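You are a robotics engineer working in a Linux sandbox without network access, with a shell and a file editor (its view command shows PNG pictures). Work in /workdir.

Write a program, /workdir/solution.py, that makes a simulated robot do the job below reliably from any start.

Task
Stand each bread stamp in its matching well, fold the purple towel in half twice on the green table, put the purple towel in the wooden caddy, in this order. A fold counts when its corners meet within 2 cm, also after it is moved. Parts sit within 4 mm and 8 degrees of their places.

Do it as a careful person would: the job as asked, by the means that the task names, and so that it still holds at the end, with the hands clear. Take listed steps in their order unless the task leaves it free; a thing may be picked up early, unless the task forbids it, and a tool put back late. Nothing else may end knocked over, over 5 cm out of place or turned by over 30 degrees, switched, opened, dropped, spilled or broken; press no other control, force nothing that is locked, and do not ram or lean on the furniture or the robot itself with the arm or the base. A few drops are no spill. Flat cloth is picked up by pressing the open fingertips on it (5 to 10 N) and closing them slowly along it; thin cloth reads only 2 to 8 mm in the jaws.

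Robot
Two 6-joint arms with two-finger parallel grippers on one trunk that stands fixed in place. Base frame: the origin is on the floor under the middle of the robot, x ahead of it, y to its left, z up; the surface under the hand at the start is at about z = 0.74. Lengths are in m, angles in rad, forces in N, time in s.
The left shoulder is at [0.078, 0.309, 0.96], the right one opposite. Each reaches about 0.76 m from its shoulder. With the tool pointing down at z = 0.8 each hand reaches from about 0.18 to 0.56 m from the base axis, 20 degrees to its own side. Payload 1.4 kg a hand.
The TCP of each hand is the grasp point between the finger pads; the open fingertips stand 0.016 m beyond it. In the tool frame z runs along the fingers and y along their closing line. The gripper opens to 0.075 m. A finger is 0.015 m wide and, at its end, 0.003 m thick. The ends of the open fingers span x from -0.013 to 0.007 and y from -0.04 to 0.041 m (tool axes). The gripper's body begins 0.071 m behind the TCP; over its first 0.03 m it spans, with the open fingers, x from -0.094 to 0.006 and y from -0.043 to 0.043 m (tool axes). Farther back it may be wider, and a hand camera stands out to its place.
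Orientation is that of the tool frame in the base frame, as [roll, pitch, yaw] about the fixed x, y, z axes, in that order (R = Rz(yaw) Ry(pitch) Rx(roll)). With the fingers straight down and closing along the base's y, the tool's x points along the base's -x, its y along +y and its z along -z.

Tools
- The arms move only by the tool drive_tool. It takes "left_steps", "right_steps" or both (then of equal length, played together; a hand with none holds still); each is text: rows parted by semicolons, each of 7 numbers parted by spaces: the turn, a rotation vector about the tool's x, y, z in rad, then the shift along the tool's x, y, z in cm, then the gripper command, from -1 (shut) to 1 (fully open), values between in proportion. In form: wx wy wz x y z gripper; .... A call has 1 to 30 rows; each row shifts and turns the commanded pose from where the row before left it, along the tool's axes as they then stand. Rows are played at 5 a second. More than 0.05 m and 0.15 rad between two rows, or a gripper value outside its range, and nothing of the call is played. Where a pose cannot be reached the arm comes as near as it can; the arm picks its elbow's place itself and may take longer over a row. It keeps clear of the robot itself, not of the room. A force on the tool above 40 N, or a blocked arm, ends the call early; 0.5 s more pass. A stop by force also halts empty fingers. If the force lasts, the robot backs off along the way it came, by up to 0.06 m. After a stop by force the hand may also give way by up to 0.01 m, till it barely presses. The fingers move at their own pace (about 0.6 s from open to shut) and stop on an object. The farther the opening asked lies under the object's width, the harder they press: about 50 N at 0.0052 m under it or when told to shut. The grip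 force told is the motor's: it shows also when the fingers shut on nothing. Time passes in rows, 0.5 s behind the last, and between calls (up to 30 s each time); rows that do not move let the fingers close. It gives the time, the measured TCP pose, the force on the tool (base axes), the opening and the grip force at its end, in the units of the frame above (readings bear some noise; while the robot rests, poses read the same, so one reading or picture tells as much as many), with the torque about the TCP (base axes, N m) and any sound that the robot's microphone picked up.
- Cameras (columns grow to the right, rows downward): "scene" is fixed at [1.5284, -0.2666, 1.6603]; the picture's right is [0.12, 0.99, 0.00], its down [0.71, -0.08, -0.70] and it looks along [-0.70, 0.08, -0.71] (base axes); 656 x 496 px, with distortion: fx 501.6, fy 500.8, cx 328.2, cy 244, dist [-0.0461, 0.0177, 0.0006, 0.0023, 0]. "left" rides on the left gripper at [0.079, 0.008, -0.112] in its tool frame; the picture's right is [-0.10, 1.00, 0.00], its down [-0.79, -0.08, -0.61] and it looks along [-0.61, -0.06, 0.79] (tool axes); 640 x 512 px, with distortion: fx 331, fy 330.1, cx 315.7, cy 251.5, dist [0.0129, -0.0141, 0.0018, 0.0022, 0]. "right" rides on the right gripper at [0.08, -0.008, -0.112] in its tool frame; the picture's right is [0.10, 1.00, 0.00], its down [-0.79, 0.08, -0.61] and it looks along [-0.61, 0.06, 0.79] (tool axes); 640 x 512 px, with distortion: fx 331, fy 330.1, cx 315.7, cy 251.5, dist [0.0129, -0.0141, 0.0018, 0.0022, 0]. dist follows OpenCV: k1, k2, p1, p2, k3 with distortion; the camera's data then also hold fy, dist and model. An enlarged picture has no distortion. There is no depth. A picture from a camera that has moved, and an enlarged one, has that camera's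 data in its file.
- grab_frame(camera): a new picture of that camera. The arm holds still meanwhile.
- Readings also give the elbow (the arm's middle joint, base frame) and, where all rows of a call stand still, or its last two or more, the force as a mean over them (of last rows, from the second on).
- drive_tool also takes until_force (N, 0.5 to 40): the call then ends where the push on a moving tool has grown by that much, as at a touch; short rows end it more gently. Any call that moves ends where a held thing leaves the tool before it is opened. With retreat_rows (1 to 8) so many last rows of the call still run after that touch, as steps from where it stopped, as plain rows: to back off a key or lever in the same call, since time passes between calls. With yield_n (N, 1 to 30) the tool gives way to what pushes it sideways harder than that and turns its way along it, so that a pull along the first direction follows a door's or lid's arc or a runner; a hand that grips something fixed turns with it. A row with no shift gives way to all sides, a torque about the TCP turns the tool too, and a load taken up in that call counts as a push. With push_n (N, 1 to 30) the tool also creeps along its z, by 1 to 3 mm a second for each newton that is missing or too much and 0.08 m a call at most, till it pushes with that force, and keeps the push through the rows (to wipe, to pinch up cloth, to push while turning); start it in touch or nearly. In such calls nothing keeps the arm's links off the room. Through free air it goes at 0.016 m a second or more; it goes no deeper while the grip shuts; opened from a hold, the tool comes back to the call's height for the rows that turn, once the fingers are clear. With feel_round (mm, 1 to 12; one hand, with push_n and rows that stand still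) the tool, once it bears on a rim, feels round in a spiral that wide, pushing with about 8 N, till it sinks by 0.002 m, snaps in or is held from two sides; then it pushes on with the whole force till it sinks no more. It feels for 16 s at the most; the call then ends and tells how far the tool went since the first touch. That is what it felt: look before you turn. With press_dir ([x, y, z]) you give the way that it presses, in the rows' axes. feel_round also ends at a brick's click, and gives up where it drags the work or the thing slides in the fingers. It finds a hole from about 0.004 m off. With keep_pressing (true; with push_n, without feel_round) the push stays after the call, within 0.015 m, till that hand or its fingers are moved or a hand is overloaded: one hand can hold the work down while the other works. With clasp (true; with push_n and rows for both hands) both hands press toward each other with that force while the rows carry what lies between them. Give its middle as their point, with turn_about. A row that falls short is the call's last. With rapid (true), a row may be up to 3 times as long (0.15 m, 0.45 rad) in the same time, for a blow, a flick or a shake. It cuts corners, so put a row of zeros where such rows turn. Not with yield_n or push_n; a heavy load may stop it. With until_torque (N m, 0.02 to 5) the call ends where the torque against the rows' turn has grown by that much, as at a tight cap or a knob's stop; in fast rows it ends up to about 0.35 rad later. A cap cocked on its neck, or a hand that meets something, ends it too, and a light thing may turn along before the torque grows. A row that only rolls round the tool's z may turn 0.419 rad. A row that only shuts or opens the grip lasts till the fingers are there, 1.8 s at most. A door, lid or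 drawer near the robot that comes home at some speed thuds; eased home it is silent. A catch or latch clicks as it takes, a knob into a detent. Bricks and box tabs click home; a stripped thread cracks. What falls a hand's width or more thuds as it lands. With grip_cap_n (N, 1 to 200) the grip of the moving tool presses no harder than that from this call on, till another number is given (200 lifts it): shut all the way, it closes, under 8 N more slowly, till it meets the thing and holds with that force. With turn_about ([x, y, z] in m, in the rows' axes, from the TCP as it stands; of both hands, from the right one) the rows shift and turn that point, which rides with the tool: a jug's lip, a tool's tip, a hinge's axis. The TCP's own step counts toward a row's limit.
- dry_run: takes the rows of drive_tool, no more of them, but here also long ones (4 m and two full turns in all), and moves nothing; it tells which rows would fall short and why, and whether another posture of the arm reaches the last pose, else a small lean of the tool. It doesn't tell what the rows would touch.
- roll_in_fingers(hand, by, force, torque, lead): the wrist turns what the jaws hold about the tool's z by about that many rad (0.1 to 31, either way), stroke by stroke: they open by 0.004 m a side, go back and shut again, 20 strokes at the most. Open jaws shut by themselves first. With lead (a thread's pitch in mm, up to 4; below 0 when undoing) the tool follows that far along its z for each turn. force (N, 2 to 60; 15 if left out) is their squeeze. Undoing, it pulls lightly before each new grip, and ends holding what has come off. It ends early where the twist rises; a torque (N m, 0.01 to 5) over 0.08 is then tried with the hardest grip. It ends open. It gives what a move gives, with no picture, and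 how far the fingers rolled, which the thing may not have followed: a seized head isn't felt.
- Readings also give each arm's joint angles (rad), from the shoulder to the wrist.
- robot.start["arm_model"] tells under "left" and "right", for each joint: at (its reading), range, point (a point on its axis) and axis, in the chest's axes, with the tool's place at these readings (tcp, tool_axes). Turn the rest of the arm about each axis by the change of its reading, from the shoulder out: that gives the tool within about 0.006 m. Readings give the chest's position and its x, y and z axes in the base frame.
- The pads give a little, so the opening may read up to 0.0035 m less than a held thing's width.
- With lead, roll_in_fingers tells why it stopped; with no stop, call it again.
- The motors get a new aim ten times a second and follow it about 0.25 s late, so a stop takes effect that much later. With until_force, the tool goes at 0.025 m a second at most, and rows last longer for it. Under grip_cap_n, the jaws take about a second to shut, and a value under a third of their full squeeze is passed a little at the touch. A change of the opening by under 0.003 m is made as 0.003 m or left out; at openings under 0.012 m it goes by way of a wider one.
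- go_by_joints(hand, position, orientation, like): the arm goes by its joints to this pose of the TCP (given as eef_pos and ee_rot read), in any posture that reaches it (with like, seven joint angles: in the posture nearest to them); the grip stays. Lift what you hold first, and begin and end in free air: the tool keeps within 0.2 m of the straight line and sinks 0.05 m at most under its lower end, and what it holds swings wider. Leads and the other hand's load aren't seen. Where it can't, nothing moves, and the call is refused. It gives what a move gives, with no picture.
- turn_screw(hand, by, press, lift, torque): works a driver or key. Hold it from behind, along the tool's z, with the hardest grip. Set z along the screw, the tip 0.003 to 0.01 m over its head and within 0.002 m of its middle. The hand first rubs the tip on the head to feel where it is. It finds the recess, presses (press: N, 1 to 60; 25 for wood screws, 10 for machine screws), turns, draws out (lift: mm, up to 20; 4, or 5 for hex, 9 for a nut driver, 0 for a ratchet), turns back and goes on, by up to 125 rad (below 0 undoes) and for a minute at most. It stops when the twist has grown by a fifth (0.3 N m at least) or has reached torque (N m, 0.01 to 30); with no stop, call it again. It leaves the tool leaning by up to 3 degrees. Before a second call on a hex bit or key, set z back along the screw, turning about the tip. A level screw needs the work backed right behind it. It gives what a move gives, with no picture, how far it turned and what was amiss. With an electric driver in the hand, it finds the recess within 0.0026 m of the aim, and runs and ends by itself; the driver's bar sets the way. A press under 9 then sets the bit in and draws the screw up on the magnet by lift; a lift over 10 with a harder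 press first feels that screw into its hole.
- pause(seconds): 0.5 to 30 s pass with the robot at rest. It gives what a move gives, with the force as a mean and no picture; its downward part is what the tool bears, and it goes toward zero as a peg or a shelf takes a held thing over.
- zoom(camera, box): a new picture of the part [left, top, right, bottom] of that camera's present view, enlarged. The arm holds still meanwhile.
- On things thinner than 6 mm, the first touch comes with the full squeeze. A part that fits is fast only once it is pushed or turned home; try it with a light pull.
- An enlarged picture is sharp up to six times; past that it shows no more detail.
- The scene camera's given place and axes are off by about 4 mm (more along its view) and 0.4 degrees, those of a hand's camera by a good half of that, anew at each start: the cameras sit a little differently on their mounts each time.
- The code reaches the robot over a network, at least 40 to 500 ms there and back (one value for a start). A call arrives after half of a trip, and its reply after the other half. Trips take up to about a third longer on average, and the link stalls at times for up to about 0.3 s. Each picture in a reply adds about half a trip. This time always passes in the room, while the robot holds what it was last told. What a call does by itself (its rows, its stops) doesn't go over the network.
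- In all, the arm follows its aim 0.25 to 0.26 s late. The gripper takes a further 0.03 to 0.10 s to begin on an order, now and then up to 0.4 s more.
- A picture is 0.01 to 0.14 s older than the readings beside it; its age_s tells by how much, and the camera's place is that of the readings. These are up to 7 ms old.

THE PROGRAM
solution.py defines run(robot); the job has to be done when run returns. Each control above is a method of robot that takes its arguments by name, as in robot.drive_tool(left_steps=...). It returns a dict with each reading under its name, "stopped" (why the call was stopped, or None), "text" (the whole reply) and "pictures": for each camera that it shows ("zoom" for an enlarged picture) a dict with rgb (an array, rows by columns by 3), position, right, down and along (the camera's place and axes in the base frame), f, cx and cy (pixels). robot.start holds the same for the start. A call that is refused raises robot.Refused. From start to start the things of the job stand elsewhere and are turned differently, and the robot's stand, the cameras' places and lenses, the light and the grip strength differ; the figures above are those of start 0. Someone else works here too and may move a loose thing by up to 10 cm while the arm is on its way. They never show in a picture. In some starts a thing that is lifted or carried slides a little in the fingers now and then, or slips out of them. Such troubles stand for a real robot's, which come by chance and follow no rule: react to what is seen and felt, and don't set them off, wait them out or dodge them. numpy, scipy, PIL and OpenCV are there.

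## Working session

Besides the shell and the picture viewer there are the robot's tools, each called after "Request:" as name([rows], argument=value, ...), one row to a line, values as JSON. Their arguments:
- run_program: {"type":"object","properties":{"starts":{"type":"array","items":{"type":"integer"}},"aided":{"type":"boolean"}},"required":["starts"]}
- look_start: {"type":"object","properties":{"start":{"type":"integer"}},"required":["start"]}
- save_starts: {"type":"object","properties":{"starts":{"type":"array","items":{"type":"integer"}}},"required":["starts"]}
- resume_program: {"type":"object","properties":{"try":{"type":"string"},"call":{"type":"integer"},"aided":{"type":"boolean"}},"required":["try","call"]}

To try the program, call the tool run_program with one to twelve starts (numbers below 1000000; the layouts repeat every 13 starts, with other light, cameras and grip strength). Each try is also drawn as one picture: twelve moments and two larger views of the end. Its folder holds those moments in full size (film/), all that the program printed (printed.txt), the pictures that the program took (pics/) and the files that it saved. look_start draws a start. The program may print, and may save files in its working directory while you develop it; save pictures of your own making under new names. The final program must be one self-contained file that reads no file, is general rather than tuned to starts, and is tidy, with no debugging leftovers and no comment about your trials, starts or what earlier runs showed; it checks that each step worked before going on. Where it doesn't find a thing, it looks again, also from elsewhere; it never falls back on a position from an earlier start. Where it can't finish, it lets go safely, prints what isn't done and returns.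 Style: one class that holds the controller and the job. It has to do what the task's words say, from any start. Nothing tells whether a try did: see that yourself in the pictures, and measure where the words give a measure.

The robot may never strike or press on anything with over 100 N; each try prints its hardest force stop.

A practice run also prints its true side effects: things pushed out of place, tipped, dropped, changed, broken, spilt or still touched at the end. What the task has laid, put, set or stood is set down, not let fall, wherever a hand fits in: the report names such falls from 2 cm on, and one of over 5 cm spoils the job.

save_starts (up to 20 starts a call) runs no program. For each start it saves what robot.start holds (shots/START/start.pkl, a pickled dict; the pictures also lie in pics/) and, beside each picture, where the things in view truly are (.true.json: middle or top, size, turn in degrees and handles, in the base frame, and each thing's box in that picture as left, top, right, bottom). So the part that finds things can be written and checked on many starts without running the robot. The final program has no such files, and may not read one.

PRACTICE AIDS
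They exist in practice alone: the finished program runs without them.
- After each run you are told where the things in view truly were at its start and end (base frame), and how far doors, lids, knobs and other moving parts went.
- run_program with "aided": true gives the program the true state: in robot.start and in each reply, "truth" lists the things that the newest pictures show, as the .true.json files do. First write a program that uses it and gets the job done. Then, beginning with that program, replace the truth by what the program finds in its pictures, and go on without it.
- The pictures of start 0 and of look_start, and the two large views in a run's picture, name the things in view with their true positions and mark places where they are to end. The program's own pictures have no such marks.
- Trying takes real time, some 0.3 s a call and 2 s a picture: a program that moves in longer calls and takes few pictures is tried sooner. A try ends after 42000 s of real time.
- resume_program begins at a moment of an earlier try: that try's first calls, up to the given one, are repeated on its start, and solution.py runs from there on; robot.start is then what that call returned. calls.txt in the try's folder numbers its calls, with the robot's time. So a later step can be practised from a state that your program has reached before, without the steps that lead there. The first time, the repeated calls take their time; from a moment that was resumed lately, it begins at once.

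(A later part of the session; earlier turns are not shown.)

```bash
cd /workdir; ls; ls src dev; wc -l src/*.py | tail -70 | head -8; cat src/build.sh; cat src/a_head.py
```

```text
dev
pics
runs
shots
solution.py
src
start0
v
dev:
base.py
colours.pkl
data.py
f1.py
f2.py
f3.py
f4.py
f5.py
k1.py
k2.py
k3.py
kin0.py
m1.py
m10.py
m11.py
m2.py
m3.py
m4.py
m5.py
m6.py
m7.py
m8.py
m9.py
mock.py
mont.py
n1.py
n2.py
n3.py
poses.pkl
r5.py
r6.py
r7.py
r8.py
r9.py
util.py
vis.py

src:
a_head.py
b_job.py
build.sh
c_towel.py
dev_tail.py
e1.py
e10.py
e11.py
e12.py
e13.py
e14.py
e15.py
e16.py
e17.py
e18.py
e19.py
e2.py
e20.py
e21.py
e22.py
e23.py
e24.py
e25.py
e26.py
e27.py
e28.py
e29.py
e3.py
e30.py
e31.py
e32.py
e33.py
e34.py
e35.py
e36.py
e37.py
e38.py
e39.py
e4.py
e40.py
e41.py
e42.py
e43.py
e44.py
e45.py
e46.py
e47.py
e5.py
e6.py
e7.py
e8.py
e9.py
last.sh
   475 src/a_head.py
   185 src/b_job.py
   208 src/c_towel.py
   101 src/dev_tail.py
    14 src/e1.py
    12 src/e10.py
    17 src/e11.py
    11 src/e12.py
#!/bin/sh
# build.sh experiment.py
cd /workdir/src; cat a_head.py b_job.py $(ls c_*.py 2>/dev/null) dev_tail.py "$1" > ../solution.py; python -c "import ast;ast.parse(open('../solution.py').read())"
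"""Stands five bread stamps in their wells, folds a towel twice and lays it in the caddy.

Things are found by fitting their known shapes to the pictures. The caddy also serves as the
target against which the scene camera and the joints of both arms are calibrated.
Lengths are in m and angles in rad, in the base frame unless a comment says otherwise.
"""
from collections import namedtuple
from itertools import permutations, product
from types import SimpleNamespace as Record

import cv2
import numpy as np
from scipy.optimize import least_squares
from scipy.spatial.transform import Rotation

X, Y, Z = np.eye(3)
TABLE_Z = 0.74

LEFT, RIGHT = "left", "right"
SIDE = {LEFT: 1, RIGHT: -1}
JOINT_RANGE = np.array([[-2.58, 3.01], [-1.53, 2.05], [0.04, 3.05], [-1.53, 1.53], [0.04, 3.1], [-2.05, 2.05]])
JOINT_STIFFNESS = np.array([80, 80, 80, 10, 10, 10])  # N m per rad
UPPER_ARM, FOREARM = 0.264, np.array([0.245, 0, 0.06])
WRIST_TO_TCP = np.array([0.044, 0, 0.1663])
FINGERTIP = np.array([-0.003, 0, 0.016])
FULL_OPENING = 0.075

# The five stamps and their wells go by their colours, from the largest to the smallest.
RED, YELLOW, WHITE, GREEN, BLUE, WOOD, TABLE, BOARD, GREY, PURPLE = range(10)
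STAMP_NAMES = ("largest", "large", "medium", "small", "smallest")
HEAD_RADIUS = np.array([0.027, 0.0235, 0.02, 0.017, 0.014])
WELLS = np.array([[x, 0.101, 0.008] for x in (-0.1034, -0.0388, 0.0188, 0.0704, 0.1165)])
TOWEL_WIDTH, TOWEL_LENGTH = 0.317, 0.46
HALF_SPAN = 0.175  # from the open towel's middle to where a hand takes it

# Each colour as a chain of regressions on g = log(green), r = log(red) - g and b = log(blue) - g:
# mean and spread of g; mean, slope on g and spread of r; mean, slopes on g and r, spread of b.
COLOURS = np.float32([
    [3.48, 0.45, 1.30, -0.25, 0.15, -0.37, 0.08, -0.09, 0.12],
    [4.52, 0.45, 0.42, -0.28, 0.07, -1.43, -0.38, -1.64, 0.19],
    [4.89, 0.33, 0.11, -0.16, 0.05, -0.18, 0.00, -1.04, 0.05],
    [4.24, 0.45, -0.67, -0.19, 0.19, -0.85, 0.05, 0.16, 0.12],
    [3.81, 0.45, -0.37, -0.12, 0.17, 0.34, -0.07, -0.52, 0.08],
    [4.71, 0.40, 0.38, -0.33, 0.07, -0.67, -0.10, -1.12, 0.17],
    [5.05, 0.35, -0.25, 0.20, 0.08, -0.21, 0.15, 0.00, 0.07],
    [5.12, 0.22, 0.15, -0.22, 0.04, -0.37, 0.10, -1.57, 0.05],
    [3.65, 0.42, 0.06, 0.01, 0.07, -0.13, 0.05, -0.06, 0.09],
    [4.55, 0.45, 0.44, -0.35, 0.11, 0.40, -0.10, 0.59, 0.08]])


# A stage of a move: the TCP's pose, the jaws' opening, a downward push in N and the least number of
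# rows to take for it. What is None stays as it was.
Step = namedtuple("Step", "position axes opening push rows", defaults=[None] * 5)


class Trouble(Exception):
    """A step did not go as planned."""


# ---------------------------------------------------------------- geometry and kinematics

def turn(vector):
    return cv2.Rodrigues(np.asarray(vector, float))[0]


def turn_between(start, end):
    """The rotation vector, in the axes of start, that leads to end."""
    return Rotation.from_matrix(start.T @ end).as_rotvec()


def unit(vector):
    return vector / np.linalg.norm(vector, axis=-1, keepdims=True)


def heading(vector):
    return np.arctan2(vector[1], vector[0])


def level(angle):
    return np.array([np.cos(angle), np.sin(angle), 0])


def flat(point):
    return np.array([point[0], point[1], TABLE_Z])


def tool_axes(azimuth, tilt, roll=0.0):
    """Fingers down, then tilted to point toward the azimuth, then rolled about themselves."""
    return turn(azimuth * Z) @ turn(-tilt * Y) @ np.diag([-1.0, 1, -1]) @ turn(roll * Z)


def fingertips(position, axes):
    return position + axes @ FINGERTIP


def tips_at(point, axes, *rest, **named):
    """The step that brings the middle of the fingertips to a point."""
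    return Step(point - axes @ FINGERTIP, axes, *rest, **named)


def between(start, end, part):
    position, opening, push = (old + part * (new - old) for old, new in
                               ((start.position, end.position), (start.opening, end.opening), (start.push, end.push)))
    return Step(position, start.axes @ turn(part * turn_between(start.axes, end.axes)), opening, push)


def shoulder(hand):
    return np.array([0.06, 0.3 * SIDE[hand], 0.96])


def pose_of(hand, q):
    """The position and axes of the TCP at these joint angles."""
    side = SIDE[hand]
    axes = turn(-side * q[0] * Z)
    position = shoulder(hand) + axes @ (0.02 * X)
    for angle, link in ((q[1], UPPER_ARM * Z), (q[2] - np.pi / 2, FOREARM), (q[3], 0.074 * X)):
        axes = axes @ turn(angle * Y)
        position = position + axes @ link
    axes = axes @ turn(side * (q[4] - np.pi / 2) * Z) @ turn(-side * q[5] * X) @ turn(np.pi / 2 * Y)
    return position + axes @ WRIST_TO_TCP, axes


def joints_of(hand, position, axes):
    """The joint angles for a pose, and the room they leave to their limits (below 0: out of reach)."""
    wrist = position - axes @ WRIST_TO_TCP - shoulder(hand)
    azimuth = heading(wrist)
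    local = turn(-azimuth * Z) @ axes
    lean = np.arcsin(np.clip(local[1, 2], -1, 1))
    pitch = (np.arctan2(-local[2, 2], local[0, 2]) + np.pi / 2) % (2 * np.pi) - np.pi / 2
    rest = (turn(pitch * Y) @ turn(lean * Z)).T @ local
    out = np.hypot(*wrist[:2]) - 0.02 - 0.074 * np.cos(pitch)
    up = wrist[2] + 0.074 * np.sin(pitch)
    span, fore = np.hypot(out, up), np.linalg.norm(FOREARM)
    bend = np.arccos(np.clip((span ** 2 - UPPER_ARM ** 2 - fore ** 2) / (2 * UPPER_ARM * fore), -1, 1))
    lift = np.arctan2(out, up) - np.arctan2(fore * np.sin(bend), UPPER_ARM + fore * np.cos(bend))
    elbow = bend + np.arctan2(FOREARM[2], FOREARM[0])
    side = SIDE[hand]
    q = np.array([-side * azimuth, lift, elbow, pitch - lift - elbow + np.pi / 2, np.pi / 2 + side * lean,
                  -side * np.arctan2(rest[2, 1], rest[1, 1])])
    return q, min(10 * (UPPER_ARM + fore - span), *(q - JOINT_RANGE[:, 0]), *(JOINT_RANGE[:, 1] - q))


# ---------------------------------------------------------------- shapes
# A body has axes R and an origin t. It consists of cones (x, y, r0, z0, r1, z1, colour) around
# its z and of boxes (two corners, colour). Colour -1 marks a surface of no definite colour.

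def lathe(x, y, profile, colours):
    return [(x, y, *profile[i], *profile[i + 1], colour) for i, colour in enumerate(colours)]


def caddy_body(axes, origin):
    cones = []
    for kind, ((x, y, floor), r) in enumerate(zip(WELLS, HEAD_RADIUS)):
        ring = [(r + 0.0043, floor), (r + 0.0043, 0.0246), (r + 0.003, 0.0247), (r + 0.0005, floor)]
        cones += lathe(x, y, ring, [kind] * 3)
    x, y, wall, floor, top = 0.1448, 0.14, 0.0065, 0.008, 0.0288
    boxes = [(-x, -y, 0, x, y, floor, WOOD)]
    boxes += [(-x, at, floor, x, at + wall, top, WOOD) for at in (-y, 0.062, y - wall)]
    boxes += [(at, -y, floor, at + wall, y, top, WOOD) for at in (-x, x - wall)]
    return Record(R=axes, t=origin, cones=np.array(cones), boxes=np.array(boxes))


def board_body(axes, origin):
    return Record(R=axes, t=origin, cones=np.zeros((0, 7)), boxes=np.array([[-0.16, -0.04, 0, 0.16, 0.04, 0.01, BOARD]]))


def stamp_body(kind, axes, origin):
    r = HEAD_RADIUS[kind]
    profile = [(0, 0), (r - 0.002, 0.0001), (r - 0.002, 0.0099), (r, 0.01), (r, 0.0183), (r, 0.0256), (r, 0.0262),
               (0.0086, 0.036), (0.0132, 0.0697), (0.0124, 0.0864), (0.0067, 0.092), (0, 0.0921)]
    cones = lathe(0, 0, profile, [-1, -1, -1, WOOD, kind] + [WOOD] * 6)
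    return Record(R=axes, t=origin, cones=np.array(cones), boxes=np.zeros((0, 7)), kind=kind)


def placed(body, points):
    return points @ body.R.T + body.t


# ---------------------------------------------------------------- pictures

def make_view(picture):
    """An undistorted picture with its camera (K, R, t) and each pixel's chance of each colour."""
    matrix = np.array([[picture["f"], 0, picture["cx"]], [0, picture.get("fy", picture["f"]), picture["cy"]], [0, 0, 1]])
    rgb = picture["rgb"]
    if picture.get("dist") is not None:
        rgb = cv2.undistort(rgb, matrix, np.array(picture["dist"], float))
    image = cv2.GaussianBlur(rgb.astype(np.float32), (0, 0), 0.7)
    axes = Rotation.from_matrix(np.stack([picture[name] for name in ("right", "down", "along")], 1)).as_matrix()
    return Record(image=image, chance=colour_chances(image), K=matrix, R=axes, t=np.array(picture["position"], float))


def colour_chances(image):
    """How well each pixel suits each colour, from 0 to 1, after balancing the picture on the table's green."""
    red, green, blue = cv2.split(np.log(image + 6))
    tones = np.array([green, red - green, blue - green])
    table = (tones[0] > 4.3) & (tones[1] < -0.1) & (abs(tones[2] + 0.2) < 0.25)
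    if table.mean() > 0.03:
        tones -= 0.7 * (np.median(tones[:, table], axis=1) - COLOURS[TABLE, [0, 2, 5]])[:, None, None]
    chance = []
    for g0, g_spread, r0, r_on_g, r_spread, b0, b_on_g, b_on_r, b_spread in COLOURS:
        g, r, b = tones[0] - g0, tones[1] - r0, tones[2] - b0
        miss = (g / g_spread) ** 2 + ((r - r_on_g * g) / r_spread) ** 2 + ((b - b_on_g * g - b_on_r * r) / b_spread) ** 2
        chance.append((1 + miss / 8) ** -4.5 / (g_spread * r_spread * b_spread) ** 0.7)
    chance = np.array(chance) / sum(chance) * np.clip((image.max(2) - 8) / 20, 0, 1)
    chance[WOOD] += 0.3 * (chance[WHITE] + chance[BOARD] + chance[YELLOW])
    return chance


def project(view, points):
    seen = (points - view.t) @ view.R @ view.K.T
    return seen[..., :2] / np.maximum(seen[..., 2:], 1e-3)


def rays(view, pixels):
    return np.concatenate([pixels, np.ones_like(pixels[..., :1])], -1) @ np.linalg.inv(view.K).T @ view.R.T


def on_level(view, pixels, height):
    ray = rays(view, pixels)
    return view.t + ray * (height - view.t[2]) / np.minimum(ray[..., 2:], -1e-6)


def chance_at(view, colour, pixels):
    """The chance of a colour at these pixels; 0 outside the picture."""
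    height, width = view.image.shape[:2]
    x, y = np.moveaxis(np.rint(pixels).astype(int), -1, 0)
    return view.chance[colour, y.clip(0, height - 1), x.clip(0, width - 1)] * ((x >= 0) & (x < width) & (y >= 0) & (y < height))


def cast(view, pixels, bodies):
    """Depth, colour and body index (-1: the table) of what these pixels should show."""
    ray = rays(view, pixels)
    depth = (TABLE_Z - view.t[2]) / np.minimum(ray[:, 2], -1e-6)
    colour, owner = np.full(len(ray), TABLE), np.full(len(ray), -1)
    for index, body in enumerate(bodies):
        eye, way = (view.t - body.t) @ body.R, ray @ body.R + 1e-12
        wx, wy, wz = way.T[:, :, None]
        x, y, r0, z0, r1, z1, colours = body.cones.T
        slope = (r1 - r0) / (z1 - z0)
        dx, dy, radius = eye[0] - x, eye[1] - y, r0 + slope * (eye[2] - z0)
        a, b = wx ** 2 + wy ** 2 - (slope * wz) ** 2, dx * wx + dy * wy - radius * slope * wz
        root = b * b - a * (dx ** 2 + dy ** 2 - radius ** 2)
        hits = (np.array([-1, 1])[:, None, None] * np.sqrt(abs(root)) - b) / a
        part = (eye[2] + hits * wz - z0) / (z1 - z0)
        hits = np.where((root > 0) & (part >= 0) & (part <= 1) & (hits > 0), hits, np.inf).min(0)
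        low, high = (body.boxes[:, :3] - eye) / way[:, None], (body.boxes[:, 3:6] - eye) / way[:, None]
        enter, leave = np.minimum(low, high).max(2), np.maximum(low, high).min(2)
        hits = np.hstack([hits, np.where((enter < leave) & (enter > 0), enter, np.inf)])
        nearer = hits.min(1) < depth
        depth[nearer], owner[nearer] = hits.min(1)[nearer], index
        colour[nearer] = np.r_[colours, body.boxes[:, 6]][hits.argmin(1)[nearer]]
    return depth, colour, owner


def outline(view, body):
    """Points on a body's rims, level edges and silhouette, and their tangents, in its own frame."""
    eye = (view.t - body.t) @ body.R
    gap = 4 * max(np.linalg.norm(eye), 0.15) / view.K[0, 0]
    points, tangents, lines = [], [], []
    for x, y, r0, z0, r1, z1, _ in body.cones:
        middle = np.array([x, y, 0])
        for radius, z in [(r0, z0), (r1, z1)] if z1 < z0 else [(r0, z0)]:
            angles = np.linspace(0, 2 * np.pi, int(2 * np.pi * radius / gap), endpoint=False)
            around = np.c_[np.cos(angles), np.sin(angles), 0 * angles]
            points.append(middle + radius * around + z * Z)
            tangents.append(np.cross(Z, around))
        grazing = (r0 + (r1 - r0) * (eye[2] - z0) / (z1 - z0)) / np.hypot(eye[0] - x, eye[1] - y)
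        if abs(grazing) < 1 and abs(z1 - z0) > 0.002:
            for angle in heading(eye - middle) + np.array([1, -1]) * np.arccos(grazing):
                lines.append((middle + r0 * level(angle) + z0 * Z, middle + r1 * level(angle) + z1 * Z))
    for x0, y0, z0, x1, y1, z1, _ in body.boxes:
        for z in (z0, z1):
            corners = np.array([[x0, y0, z], [x1, y0, z], [x1, y1, z], [x0, y1, z]])
            lines += zip(corners, np.roll(corners, 1, 0))
    for start, end in lines:
        count = max(1, int(np.linalg.norm(end - start) / gap))
        points.append(start + (np.arange(count)[:, None] + 0.5) / count * (end - start))
        tangents.append(np.tile(unit(end - start), (count, 1)))
    return np.vstack(points), np.vstack(tangents)


def expected_edges(view, body, others):
    """The outline points that should show as a change from one colour to another."""
    points, tangents = outline(view, body)
    pixels = project(view, placed(body, points))
    normals = unit((project(view, placed(body, points + 1e-4 * tangents)) - pixels) @ [[0, 1], [-1, 0]] + 1e-12)
    distance = (placed(body, points) - view.t) @ view.R[:, 2]
    keep = (pixels > 4).all(1) & (pixels < np.array(view.image.shape[1::-1]) - 5).all(1) & (distance > 0.02)
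    points, pixels, normals, distance = points[keep], pixels[keep], normals[keep], distance[keep]
    probes = np.vstack([pixels + step * normals for step in (-2, -0.15, 0.15, 2)])
    depth, colour, owner = (found.reshape(4, -1) for found in cast(view, probes, [body, *others]))
    unhidden = depth[1:3].min(0) > distance - 0.002 - 0.004 * (depth[1:3].max(0) > distance + 0.004)
    keep = (colour[1] != colour[2]) & (colour[0] == colour[1]) & (colour[2] == colour[3]) & (colour.min(0) >= 0)
    keep &= unhidden & (owner[1:3] == 0).any(0)
    return Record(view=view, points=points[keep], pixels=pixels[keep], normals=normals[keep],
                  before=colour[1][keep], after=colour[2][keep])


def match_edges(edges, reach):
    """Where, within reach pixels along its normal, each expected edge is seen, and how surely."""
    view, steps = edges.view, np.arange(-reach - 3, reach + 3.01, 0.5)
    line = (edges.pixels[:, None] + steps[:, None] * edges.normals[:, None]).astype(np.float32)
    before, after = chance_at(view, edges.before[:, None], line), chance_at(view, edges.after[:, None], line)
    fit = np.sqrt(np.maximum(before[:, :-12], before[:, 2:-10]) * np.maximum(after[:, 12:], after[:, 10:-2]))
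    shade = np.sqrt(cv2.remap(view.image, line, None, cv2.INTER_LINEAR, borderMode=cv2.BORDER_REPLICATE) + 4)
    change = shade[:, 7:-5] - shade[:, 5:-7]
    change = np.linalg.norm(change - 0.6 * change.mean(2, keepdims=True), axis=2)
    steps, rows, around = steps[6:-6], np.arange(len(line)), np.array([[-1], [0], [1]])
    best = (fit * np.sqrt(change) * (1 - 0.3 * (steps / reach) ** 2)).argmax(1).clip(1, len(steps) - 2)
    for _ in range(2):
        best = (best + change[rows, best + around].argmax(0) - 1).clip(1, len(steps) - 2)
    low, peak, high = change[rows, best + around]
    offset = steps[best] + 0.5 * np.clip(0.5 * (low - high) / np.minimum(low - 2 * peak + high, -1e-6), -0.5, 0.5)
    edges.found = edges.pixels + offset[:, None] * edges.normals
    edges.weight = np.clip((fit[rows, best] - 0.15) / 0.4, 0, 1)
    return edges


def best_shift(view, body, reach, others=()):
    """The shift of the whole outline that suits the colours best, and its score from 0 to 1."""
    edges = expected_edges(view, body, others)
    if not len(edges.points):
        return np.zeros(2), 0.0
    some = slice(None, None, len(edges.points) // 200 + 1)
    steps = np.arange(-reach, reach + 1, 2)
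    shifts = np.array(list(product(steps, steps)))[:, None]
    pixels, across = edges.pixels[some] + shifts, 3 * edges.normals[some]
    score = np.sqrt(chance_at(view, edges.before[some], pixels - across) * chance_at(view, edges.after[some], pixels + across)).mean(1)
    return shifts[score.argmax(), 0], score.max()


def align(views, body, put, start, spread, reaches, others=()):
    """Fits the values with which put() places a body or a camera so that the body's edges lie as seen."""
    values = start = np.array(start, float)
    for reach in reaches:
        put(values)
        edges = [expected_edges(view, body, others) for view in views]
        edges = [match_edges(one, reach) for one in edges if len(one.points) > 3]
        if not edges:
            return Record(values=values, count=0, share=0.0, certainty=np.zeros((len(start), len(start))))
        weight, scale = np.concatenate([one.weight for one in edges]), max(0.5, reach / 4)

        def misses(trial):
            put(trial)
            return np.concatenate([((project(e.view, placed(body, e.points)) - e.found) * e.normals).sum(1) for e in edges])

        def residuals(trial):
            miss = misses(trial)
            return np.r_[weight * np.sign(miss) * scale * np.sqrt(np.log1p((miss / scale) ** 2)), (trial - start) / spread]

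        solution = least_squares(residuals, values, x_scale=0.01, max_nfev=15)
        values = solution.x
    good = (weight > 0.5) & (abs(misses(values)) < 1.2)
    return Record(values=values, count=good.sum(), share=good.mean(), certainty=solution.jac.T @ solution.jac)


def align_camera(view, body, reach, spread=(0.1, 0.02), others=()):
    """Moves a view's camera to where it sees the body as the picture does."""
    axes, origin = view.R, view.t

    def put(values):
        view.R, view.t = axes @ turn(values[:3]), origin + values[3:]

    shift = best_shift(view, body, reach, others)[0] / view.K[0, 0]
    return align([view], body, put, [shift[1], -shift[0], 0, 0, 0, 0], np.repeat(spread, 3), (14, 8, 4, 2), others)


def align_flat(views, body, reaches=(14, 8, 4, 2), others=()):
    """Slides and turns a body on the table to where the views show it."""
    axes, origin = body.R, body.t

    def put(values):
        body.R, body.t = turn(values[2] * Z) @ axes, origin + [values[0], values[1], 0]

    return align(views, body, put, np.zeros(3), np.array([0.05, 0.05, 0.3]), reaches, others)


def find_rectangle(view, colours, half, height):
    """Turn and place of the rectangle of these colours and half size that is best ringed by the table."""
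    grid = np.stack(np.meshgrid(np.arange(0.1, 1.1, 0.01), np.arange(-0.8, 0.9, 0.01), [height], indexing="ij"), -1)[:, :, 0]
    pixels = project(view, grid)
    inside, outside = sum(chance_at(view, one, pixels) for one in colours).clip(0, 1), chance_at(view, TABLE, pixels)
    cells = np.stack(np.meshgrid(*[np.arange(-26, 27) * 0.01] * 2, indexing="ij"), -1)
    best = []
    for angle in np.radians(np.arange(-90, 90, 4)):
        beyond = (abs(cells @ turn(angle * Z)[:2, :2]) - half).max(-1)
        masks = np.float32([beyond < 0, (beyond > 0.01) & (beyond < 0.03)])
        score = sum(cv2.filter2D(seen, -1, mask / mask.sum(), borderType=cv2.BORDER_CONSTANT) for seen, mask in zip((inside, outside), masks))
        best.append((score.max(), angle, score.argmax()))
    _, angle, index = max(best)
    return turn(angle * Z), np.append(grid.reshape(-1, 3)[index, :2], TABLE_Z)



def mount_error(views):
    """How far a hand's camera sits beside its told place, going by the open fingertips in its pictures."""
    finger = np.min([view.chance[GREY] + 1 - np.clip((view.image.max(2) - 8) / 20, 0, 1) for view in views], 0) > 0.5
    camera = Record(K=views[0].K, R=views[0].mount[0], t=views[0].mount[1])
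    expected, seen = project(camera, np.array([[0.004, side * 0.04, 0.016] for side in (1, -1)])), []
    for column, row in expected.astype(int) - 20:
        rows, columns = np.nonzero(largest_patch(finger[row:row + 40, column:column + 40]))
        if len(rows) < 30 or rows.min() == 0:
            return np.zeros(3)
        seen.append([column + columns[rows < rows.min() + 3].mean(), row + rows.min() - 0.5])
    return camera.R[:, :2] @ (expected - seen).mean(0) * np.linalg.norm(camera.t - FINGERTIP) / camera.K[0, 0]


def largest_patch(mask):
    count, labels, stats, _ = cv2.connectedComponentsWithStats(mask.astype(np.uint8))
    return labels == 1 + stats[1:, cv2.CC_STAT_AREA].argmax() if count > 1 else mask


def table_grid(middle, half, cell, height=0.002):
    """Points in rows along y and columns along x around a point of the table."""
    xs, ys = (at + cell * np.arange(-round(reach / cell), round(reach / cell) + 1) for at, reach in zip(middle, half))
    return np.stack(np.meshgrid(xs, ys, [TABLE_Z + height], indexing="ij"), -1)[:, :, 0]


def from_above(view, grid):
    """The chances of the towel's ground, of its stripes and of the table at the points of a grid."""
    pixels = project(view, grid).astype(np.float32)
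    layers = view.chance[PURPLE], view.chance[WHITE] + view.chance[BOARD], view.chance[TABLE]
    return np.stack([cv2.remap(layer.astype(np.float32), pixels, None, cv2.INTER_LINEAR) for layer in layers], -1)


def near_right_corner(view, point):
    """The corner of the table that is nearest to the robot and on its right."""
    grid = table_grid(point, (0.4, 0.9), 0.002, 0)
    seen = from_above(view, grid)
    top = largest_patch(cv2.morphologyEx(np.uint8(seen[..., 0] + seen[..., 2] > 0.5), cv2.MORPH_CLOSE, np.ones((9, 1))))
    near, right = grid[top.argmax(0)[top.any(0)], 0, 0], grid[0, top.argmax(1)[top.any(1)], 1]
    return flat([np.percentile(near, 30), np.median(right)])


def towel_points(view, middle, height=0.002):
    """The points of a 1 mm grid around a place at which the view shows the towel."""
    grid = table_grid(middle, (0.35, 0.4), 0.001, height)
    seen = from_above(view, grid)
    purple = cv2.morphologyEx(np.uint8(seen[..., 0] > 0.5), cv2.MORPH_OPEN, np.ones((3, 3))) * (grid[..., 0] > 0.2)
    near = cv2.dilate(purple, cv2.getStructuringElement(cv2.MORPH_ELLIPSE, (29, 29)))
    cloth = near * (seen[..., 0] + seen[..., 1] > 0.5)
    return grid[largest_patch(cv2.morphologyEx(cv2.morphologyEx(cloth, cv2.MORPH_CLOSE, np.ones((5, 5))), cv2.MORPH_OPEN, np.ones((3, 3))))]


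def corner_of(points, way):
    """The corner of a patch of points that lies farthest along a diagonal way."""
    reach = points @ unit(way)
    return flat(points[reach > reach.max() - 0.003].mean(0) + 0.003 * unit(way))


def border_of(points, through, way, half=0.015):
    """Where a patch of points ends along a way, going by a band around the line through a point."""
    along, beside = (points - through) @ way, (points - through) @ np.cross(Z, way)
    lanes = [along[abs(beside - at) < 0.001] for at in np.arange(-half, half, 0.002)]
    ends = [lane.max() for lane in lanes if len(lane)]
    if len(ends) < len(lanes) / 2:
        raise Trouble("an edge is not seen where it should be")
    return flat(through + np.median(ends) * way)


def table_points(view, middle):
    """The points of a 1 mm grid around a place at which the view shows the bare table."""
    grid = table_grid(middle, (0.08, 0.08), 0.001, 0)
    return grid[largest_patch(cv2.morphologyEx(np.uint8(from_above(view, grid)[..., 2] > 0.5), cv2.MORPH_OPEN, np.ones((3, 3))))]


def cloth_shift(close_view, view, point):
    """How far the cloth around a point lies, in a close view, from where another view has it."""
    close, wide = from_above(close_view, table_grid(point, (0.08, 0.08), 0.001)), from_above(view, table_grid(point, (0.1, 0.1), 0.001))
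    close, wide = (cv2.GaussianBlur(seen, (0, 0), 1.5) for seen in (close, wide))
    both = cv2.matchTemplate(wide.sum(2), close.sum(2), cv2.TM_CCORR)
    score = cv2.matchTemplate(wide, close, cv2.TM_CCORR) / np.maximum(both, 500)
    shifts = table_grid(np.zeros(2), (0.02, 0.02), 0.001)[..., :2]
    best = np.unravel_index((score - 15 * (shifts ** 2).sum(2)).argmax(), score.shape)
    return np.append(-shifts[best], 0), score[best]
```

```bash
cd /workdir; cat src/b_job.py; cat src/dev_tail.py
```

```text
# ---------------------------------------------------------------- the controller and the job

class Job:
    def __init__(self, robot):
        self.robot, self.reading = robot, robot.start
        self.bias = {hand: np.zeros(6) for hand in SIDE}
        self.aim = {hand: self.read_pose(hand) for hand in SIDE}
        self.goal = {hand: Step(*self.aim[hand], FULL_OPENING, 0.0) for hand in SIDE}
        self.scene_fix = np.eye(3), np.zeros(3)
        self.mount_fix = {hand: np.zeros(3) for hand in SIDE}
        self.overview = self.caddy = self.table_corner = None

    # ---- moving

    def read_pose(self, hand):
        return np.array(self.reading[hand + "_eef_pos"]), Rotation.from_euler("xyz", self.reading[hand + "_ee_rot"]).as_matrix()

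    def width(self, hand):
        return self.reading[hand + "_width"]

    def calibrated(self, hand, pose):
        return pose_of(hand, joints_of(hand, *pose)[0] + self.bias[hand])

    def pose(self, hand):
        """Where the tool truly is."""
        return self.calibrated(hand, self.read_pose(hand))

    def room(self, hand, position, axes):
        """The room to the limits of reach at a true pose; below 0 the pose can't be reached."""
        q, room = joints_of(hand, position, axes)
        return min(room, joints_of(hand, *pose_of(hand, q - self.bias[hand]))[1])

    def drive(self, plans, pace=0.045, **options):
        """Leads one hand or both through lists of steps; returns why the robot stopped, or None."""
        rows = {hand: [self.goal[hand]] for hand in plans}
        for stage in zip(*plans.values()):
            count = 1
            for hand, wish in zip(plans, stage):
                start = rows[hand][-1]
                end = start._replace(**{name: value for name, value in wish._asdict().items() if value is not None})
                rows[hand].append(end)
                count = max(count, wish.rows or 1, np.linalg.norm(end.position - start.position) / pace + abs(end.push - start.push) / 4,
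                            np.linalg.norm(turn_between(start.axes, end.axes)) / 0.135 + abs(end.push - start.push) / 7)
            for row in rows.values():
                row[-1:] = [between(*row[-2:], part) for part in np.linspace(0, 1, int(np.ceil(count)) + 1)[1:]]
        for hand, row in rows.items():
            if min(self.room(hand, step.position, step.axes) for step in row[1:]) < -0.02:
                raise Trouble(f"the {hand} hand can't reach that far")
        for first in range(1, len(row), 30):
            steps = {hand + "_steps": ";".join(self.row_to(hand, step) for step in row[first:first + 30]) for hand, row in rows.items()}
            self.reading = self.robot.drive_tool(**steps, **options)
            stop = self.reading["stopped"] or ("out of reach" if "out of reach" in self.reading["text"] else None)
            if stop:
                for hand in plans:
                    self.take_over(hand)
                return stop
        return None

    def row_to(self, hand, step):
        """The row that leads on to a step. To push down, the soft joints are aimed as far past it as they will yield."""
        q = joints_of(hand, step.position, step.axes)[0]
        if step.push:
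            heights = np.array([fingertips(*pose_of(hand, q + 1e-4 * one))[2] for one in np.eye(7, 6)])
            q = q - step.push * (heights[:6] - heights[6]) / 1e-4 / JOINT_STIFFNESS
        (position, axes), (old_position, old_axes) = pose_of(hand, q - self.bias[hand]), self.aim[hand]
        self.aim[hand], self.goal[hand] = (position, axes), step
        row = *turn_between(old_axes, axes), *(100 * (position - old_position) @ old_axes), 2 * step.opening / FULL_OPENING - 1
        return " ".join(f"{value:.5f}" for value in row)

    def take_over(self, hand):
        """Goes on from where the tool is, as the robot does after a stop."""
        self.aim[hand] = self.read_pose(hand)
        self.goal[hand] = Step(*self.pose(hand), self.goal[hand].opening, 0.0)

    def swing(self, targets):
        """Steps that lead each hand to its target by even turns of the joints."""
        joints = {hand: [joints_of(hand, *step[:2])[0] for step in (self.goal[hand], target)] for hand, target in targets.items()}
        count = int(max(abs(last - first).max() for first, last in joints.values()) / 0.25) + 2
        return {hand: [Step(*pose_of(hand, q), targets[hand].opening) for q in np.linspace(first, last, count)[1:]]
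                for hand, (first, last) in joints.items()}

    def rest_pose(self, hand):
        position = np.array([0.24, 0.42 * SIDE[hand], 1.06])
        return position, tool_axes(heading(position - shoulder(hand)), 0.3)

    def park(self, *hands):
        self.drive(self.swing({hand: Step(*self.rest_pose(hand), FULL_OPENING) for hand in hands}))

    # ---- looking

    def scene_view(self, point=None, width=None):
        """A picture from the scene camera: all of it, or enlarged to this width around a point."""
        if point is None:
            picture = self.robot.grab_frame(camera="scene")["pictures"]["scene"]
        else:
            size = np.array(self.overview.image.shape[1::-1])
            half = np.minimum(width * self.overview.K[0, 0] / np.linalg.norm(point - self.overview.t) / 2, size[0] / 2) * size / size[0]
            middle = np.clip(project(self.overview, point), half, size - half)
            picture = self.robot.zoom(camera="scene", box=[int(value) for value in (*(middle - half), *(middle + half))])["pictures"]["zoom"]
        view = make_view(picture)
        view.R, view.t = self.scene_fix[0] @ view.R, view.t + self.scene_fix[1]
        if point is None:
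            self.overview = view
        return view

    def hand_view(self, hand):
        view = make_view(self.robot.grab_frame(camera=hand)["pictures"][hand])
        position, axes = self.read_pose(hand)
        view.hand, view.joints = hand, joints_of(hand, position, axes)[0]
        view.mount = axes.T @ view.R, (view.t - position) @ axes
        view.R, view.t = self.hand_camera(view, self.bias[hand])
        return view

    def hand_camera(self, view, bias):
        position, axes = pose_of(view.hand, view.joints + bias)
        return axes @ view.mount[0], position + axes @ (view.mount[1] + self.mount_fix[view.hand])

    def look_at(self, hand, point, distance, tilt=0.0, roll=0.0):
        """A hand's picture that has the point in the part that the fingers leave free."""
        for tilt, distance in product(np.arange(tilt, 1.2, 0.1), distance + np.arange(3) * 0.05):
            axes = tool_axes(heading(point - shoulder(hand)), tilt, roll)
            position = point - axes @ (distance * np.array([-0.34, 0, 0.94]) + [0.079, 0, -0.112])
            if position[2] > TABLE_Z + 0.15 and self.room(hand, position, axes) > 0.08:
                self.drive(self.swing({hand: Step(position, axes, FULL_OPENING)}))
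                return self.hand_view(hand)
        raise Trouble(f"the {hand} hand has no view of {point.round(2)}")

    # ---- calibration

    def find_caddy(self):
        """Finds the caddy with the scene camera; returns the enlarged view of it."""
        axes, origin = find_rectangle(self.scene_view(), (WOOD, WHITE), (0.145, 0.14), TABLE_Z + 0.015)
        view, fits = self.scene_view(origin, 0.62), []
        for quarter in range(4):
            caddy = caddy_body(axes @ turn(quarter * np.pi / 2 * Z), origin)
            caddy.t = on_level(view, project(view, origin) + best_shift(view, caddy, 24)[0], TABLE_Z)
            fits.append((align_flat([view], caddy).count, caddy))
        count, self.caddy = max(fits, key=lambda fit: fit[0])
        if count < 170:
            raise Trouble("the caddy was not found")
        return view

    def calibrate(self):
        """Finds the joints' offsets, the caddy's place and the scene camera's error, from views of the caddy."""
        self.park(*SIDE)
        scene, sightings = self.find_caddy(), []
        for hand in (RIGHT, LEFT):
            for distance, tilt, roll in ((0.36, 0.0, 0.0), (0.3, 0.5, 0.8), (0.32, 0.4, -0.8)):
                view = self.look_at(hand, placed(self.caddy, 0.03 * Y), distance, tilt, roll)
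                fit = align_camera(view, self.caddy, 50)
                if fit.share > 0.4 and fit.count > 120:
                    spread = np.linalg.inv(fit.certainty) + np.diag(np.repeat([0.003, 0.001], 3) ** 2)
                    sightings.append((view, np.linalg.cholesky(np.linalg.inv(spread)).T))
                    self.fit_bias(sightings, False)
            self.park(hand)
        if min(sum(view.hand == hand for view, _ in sightings) for hand in SIDE) < 2:
            raise Trouble("the hands' cameras don't see the caddy well")
        self.mount_fix = {hand: mount_error([view for view, _ in sightings if view.hand == hand]) for hand in SIDE}
        axes, origin = scene.R, scene.t
        self.fit_bias(sightings, True)
        align_camera(scene, self.caddy, 40, (0.01, 0.01))
        self.scene_fix = scene.R @ axes.T @ self.scene_fix[0], scene.t - origin + self.scene_fix[1]
        self.table_corner = near_right_corner(self.scene_view(), self.caddy.t)

    def fit_bias(self, sightings, move_caddy):
        """Fits the joints' offsets, and a shift and turn of the caddy, to the cameras' sightings of it."""
        middle = self.caddy.t

        def residuals(values):
            spin, shift = turn(values[14] * Z), np.array([*values[12:14], 0])
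            misses = [values / np.r_[np.tile([0.012, 0.012, 0.012, 0.022, 0.022, 0.035], 2), 0.01, 0.008, 0.003]]
            for view, weight in sightings:
                axes, origin = self.hand_camera(view, values[:6] if view.hand == LEFT else values[6:12])
                misses.append(weight @ np.r_[turn_between(spin @ view.R, axes), origin - spin @ (view.t - middle) - middle - shift])
            return np.concatenate(misses)

        solution = least_squares(residuals, np.zeros(15), x_scale=0.01)
        self.fit_log = solution
        self.bias = {LEFT: solution.x[:6], RIGHT: solution.x[6:12]}
        for hand in SIDE:
            self.goal[hand] = Step(*self.calibrated(hand, self.aim[hand]), *self.goal[hand][2:])
        if move_caddy:
            self.caddy.R, self.caddy.t = turn(solution.x[14] * Z) @ self.caddy.R, middle + [*solution.x[12:14], 0]


import builtins, os, pickle, time
np.set_printoptions(precision=4, suppress=True, linewidth=170)
def log(*a):
    with open('log.txt', 'a') as f: builtins.print(*a, file=f)
def things(r): return {t['name'] + ('_top' if 'top' in t else ''): t for t in r.get('truth', [])}
def start_no(): return int(os.getcwd().split('start')[-1].split('_')[0])
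class Spy:
    def __init__(s, robot): s.r = robot; s.start = robot.start; s.Refused = robot.Refused; s.truth = things(robot.start); s.n = 0; s.pics = []
    def __getattr__(s, name):
        def call(**kw):
            r = getattr(s.r, name)(**kw); s.n += 1; s.truth.update(things(r)); s.last = r
            x = [l for l in r['text'].split('\n') if not l.startswith(('left_', 'right_', 'chest', 'clock', 'left joints', 'right joints'))]
            if x and name == 'drive_tool': log('  TEXT', s.n, ' '.join(x)[:300])
            return r
        return call
class Dev(Job):
    def __init__(s, robot):
        super().__init__(Spy(robot))
    def drive(s, *a, **k):
        r = super().drive(*a, **k)
        if s.overview is not None: s.save()
        return r
    def show(s, *hands, tag=''):
        for h in hands:
            p, R = s.pose(h); g, G = s.goal[h][:2]
            dq = joints_of(h, *s.read_pose(h))[0] - joints_of(h, *s.aim[h])[0]
            log(tag, '#%d' % s.robot.n, h[0], 't', s.reading['clock'], p, 'err', ((p - g) * 1000).round(1), np.degrees(G @ turn_between(G, R)).round(1), 'dq', (dq * 1000).round(), 'F', s.reading[h + '_force'], 'w', s.width(h), s.reading[h + '_grip_force'])
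    def towel(s, tag=''):
        t = s.robot.truth['purple towel']
        C = np.array(t['own_corners']); D = np.linalg.norm(C[:, None] - C[None], axis=2)
        log('TOWEL', tag, '#%d' % s.robot.n, C.round(3).tolist(), 'd01,02,03,12,13,23', (D[np.triu_indices(4, 1)] * 1000).round(), 'top', t['top_z'], 'open', t['lies_open'])
        return C
    def save(s, name='state.pkl'):
        pickle.dump({k: v for k, v in s.__dict__.items() if k not in ('robot', 'reading', 'fit_log') and not k.startswith('overview')} | dict(goal={h: tuple(g) for h, g in s.goal.items()}, overview=Record(K=s.overview.K, R=s.overview.R, t=s.overview.t, image=np.zeros((*s.overview.image.shape[:2], 0)))), open('%03d_' % s.robot.n + name, 'wb'))
    def load(s, f):
        d = pickle.load(open(f, 'rb')); s.__dict__.update(d)
        if 'goal' not in d: s.goal = {h: Step(*s.calibrated(h, s.aim[h]), s.opening[h], 0.0) for h in SIDE}
        else: s.goal = {h: Step(*g) for h, g in d['goal'].items()}
    def z(s, p, w=0.6, tag=''):
        s.scene_view(np.array(p, float), w); return s.towel(tag)

def _leaned(s, h, p, base, room=0.1):
    way = np.cross(unit(flat(p) - flat(shoulder(h))), Z)
    for t in np.arange(0, 1.3, 0.02):
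        R = turn(t * way) @ base
        if s.room(h, p - R @ FINGERTIP, R) > room: break
    return R
Dev.leaned = _leaned
def _corners(s, p, w, tag): return [flat(c) for c in s.z(p, w, tag) + s.off]
Dev.corners = _corners
EOF_MARK = 0
def _strip(j, mid):
    view = j.scene_view(np.array(mid), 0.6); P = towel_points(view, mid, 0.003)
    K = [corner_of(P, s * X + u * Y) for s, u in ((1, 1), (-1, 1), (-1, -1), (1, -1))]
    j.towel('strip'); log('K', np.array(K)[:, :2].round(3).tolist())
    return view, P, K
Dev.strip = _strip
def tilted(j, h, p, az, least, room=0.1):
    way = np.cross(unit(flat(p) - flat(shoulder(h))), Z)
    for t in np.arange(least, 1.3, 0.02):
        R = turn(t * way) @ tool_axes(az, 0)
        if j.room(h, p - R @ FINGERTIP, R) > room: break
    return tips_at(p, R, push=0)
def dry(j, plans):
    aim, goal = dict(j.aim), dict(j.goal)
    k = {h + '_steps': ';'.join(j.row_to(h, s._replace(opening=0.0)) for s in plans[h]) for h in plans}
    j.aim, j.goal = aim, goal
    return j.robot.dry_run(**k)
def shovel(j, h, edge, inward, base, s=0.035, lead=0.015, rise=0.005, most=0.45, push=6, n=6):
    """outer tip slides on the table from lead outside the edge to s inside it; inner tip stays rise above the table"""
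    def st(g, z=-0.002, **k):
        a = min(most, np.arcsin(min(1, rise / max(g, 1e-3)))); R = turn(a * np.cross(inward, Z)) @ base
        way = R[:, 1] * np.sign(R[:, 1] @ inward); inner = edge + s * inward
        return tips_at(inner + (z + g * np.sin(a)) * Z - g / 2 * way, R, g, **k)
    g0 = s + lead
    j.drive({h: [st(g0, 0.02), st(g0, 0.006), st(g0, push=push, rows=3)] + [st(g) for g in np.linspace(g0, 0.008, n + 1)[1:]] + [Step(opening=0.0), Step(rows=2)]})
    if j.reading[h + '_grip_force'] < 15: log('weak'); j.drive({h: [Step(opening=0.008), Step(opening=0.0), Step(rows=2)]})
    return st(0.008)
def roll_up(j, edge, inward, base, s=0.038, lead=0.01, rise=0.003, most=0.2, push=10, n=6, keep=1.0, hover=True):
    """keep=1: outer finger stays, keep=0: inner finger stays"""
    g0 = s + lead
    def st(h, g, z=-0.002, **k):
        a = min(most, np.arcsin(min(1, rise / max(g, 1e-3)))); R = turn(a * np.cross(inward[h], Z)) @ base[h]
        way = R[:, 1] * np.sign(R[:, 1] @ inward[h]); outer = edge[h] + (-lead + (1 - keep) * (g0 - g)) * inward[h]
        return tips_at(outer + z * Z + g / 2 * way, R, g, **k)
    if hover: j.drive(j.swing({h: st(h, g0, 0.04) for h in edge}))
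    j.drive({h: [st(h, g0, 0.02), st(h, g0, 0.007), st(h, g0, push=push, rows=3)] + [st(h, g) for g in np.linspace(g0, 0.01, n + 1)[1:]] + [Step(opening=0.0), Step(rows=2)] for h in edge})
    weak = [h for h in edge if j.reading[h + '_grip_force'] < 15]
    if weak: log('weak', weak); j.drive({h: [Step(opening=0.008), Step(opening=0.0), Step(rows=2)] for h in weak})
    return {h: st(h, 0.01) for h in edge}
Dev.note = lambda s, **k: log('  note', '#%d' % s.robot.n, ' '.join(f'{a} {np.round(b, 4)}' for a, b in k.items()))
def _peek(s, p, tag, w=0.4):
    s.z(p, w, tag); log('    widths', s.width(LEFT), s.width(RIGHT))
Dev.peek = _peek
def _folded_points(s, middle, width):
    P = Job.folded_points(s, middle, width); s.towel('seen'); s.save(); return P
Dev.folded_points = _folded_points
def _find_towel(s):
    T = Job.find_towel(s); C = s.towel('flat'); log('   found', T.middle, C.mean(0), heading(T.across), T.whole); return T
Dev.find_towel = _find_towel
```

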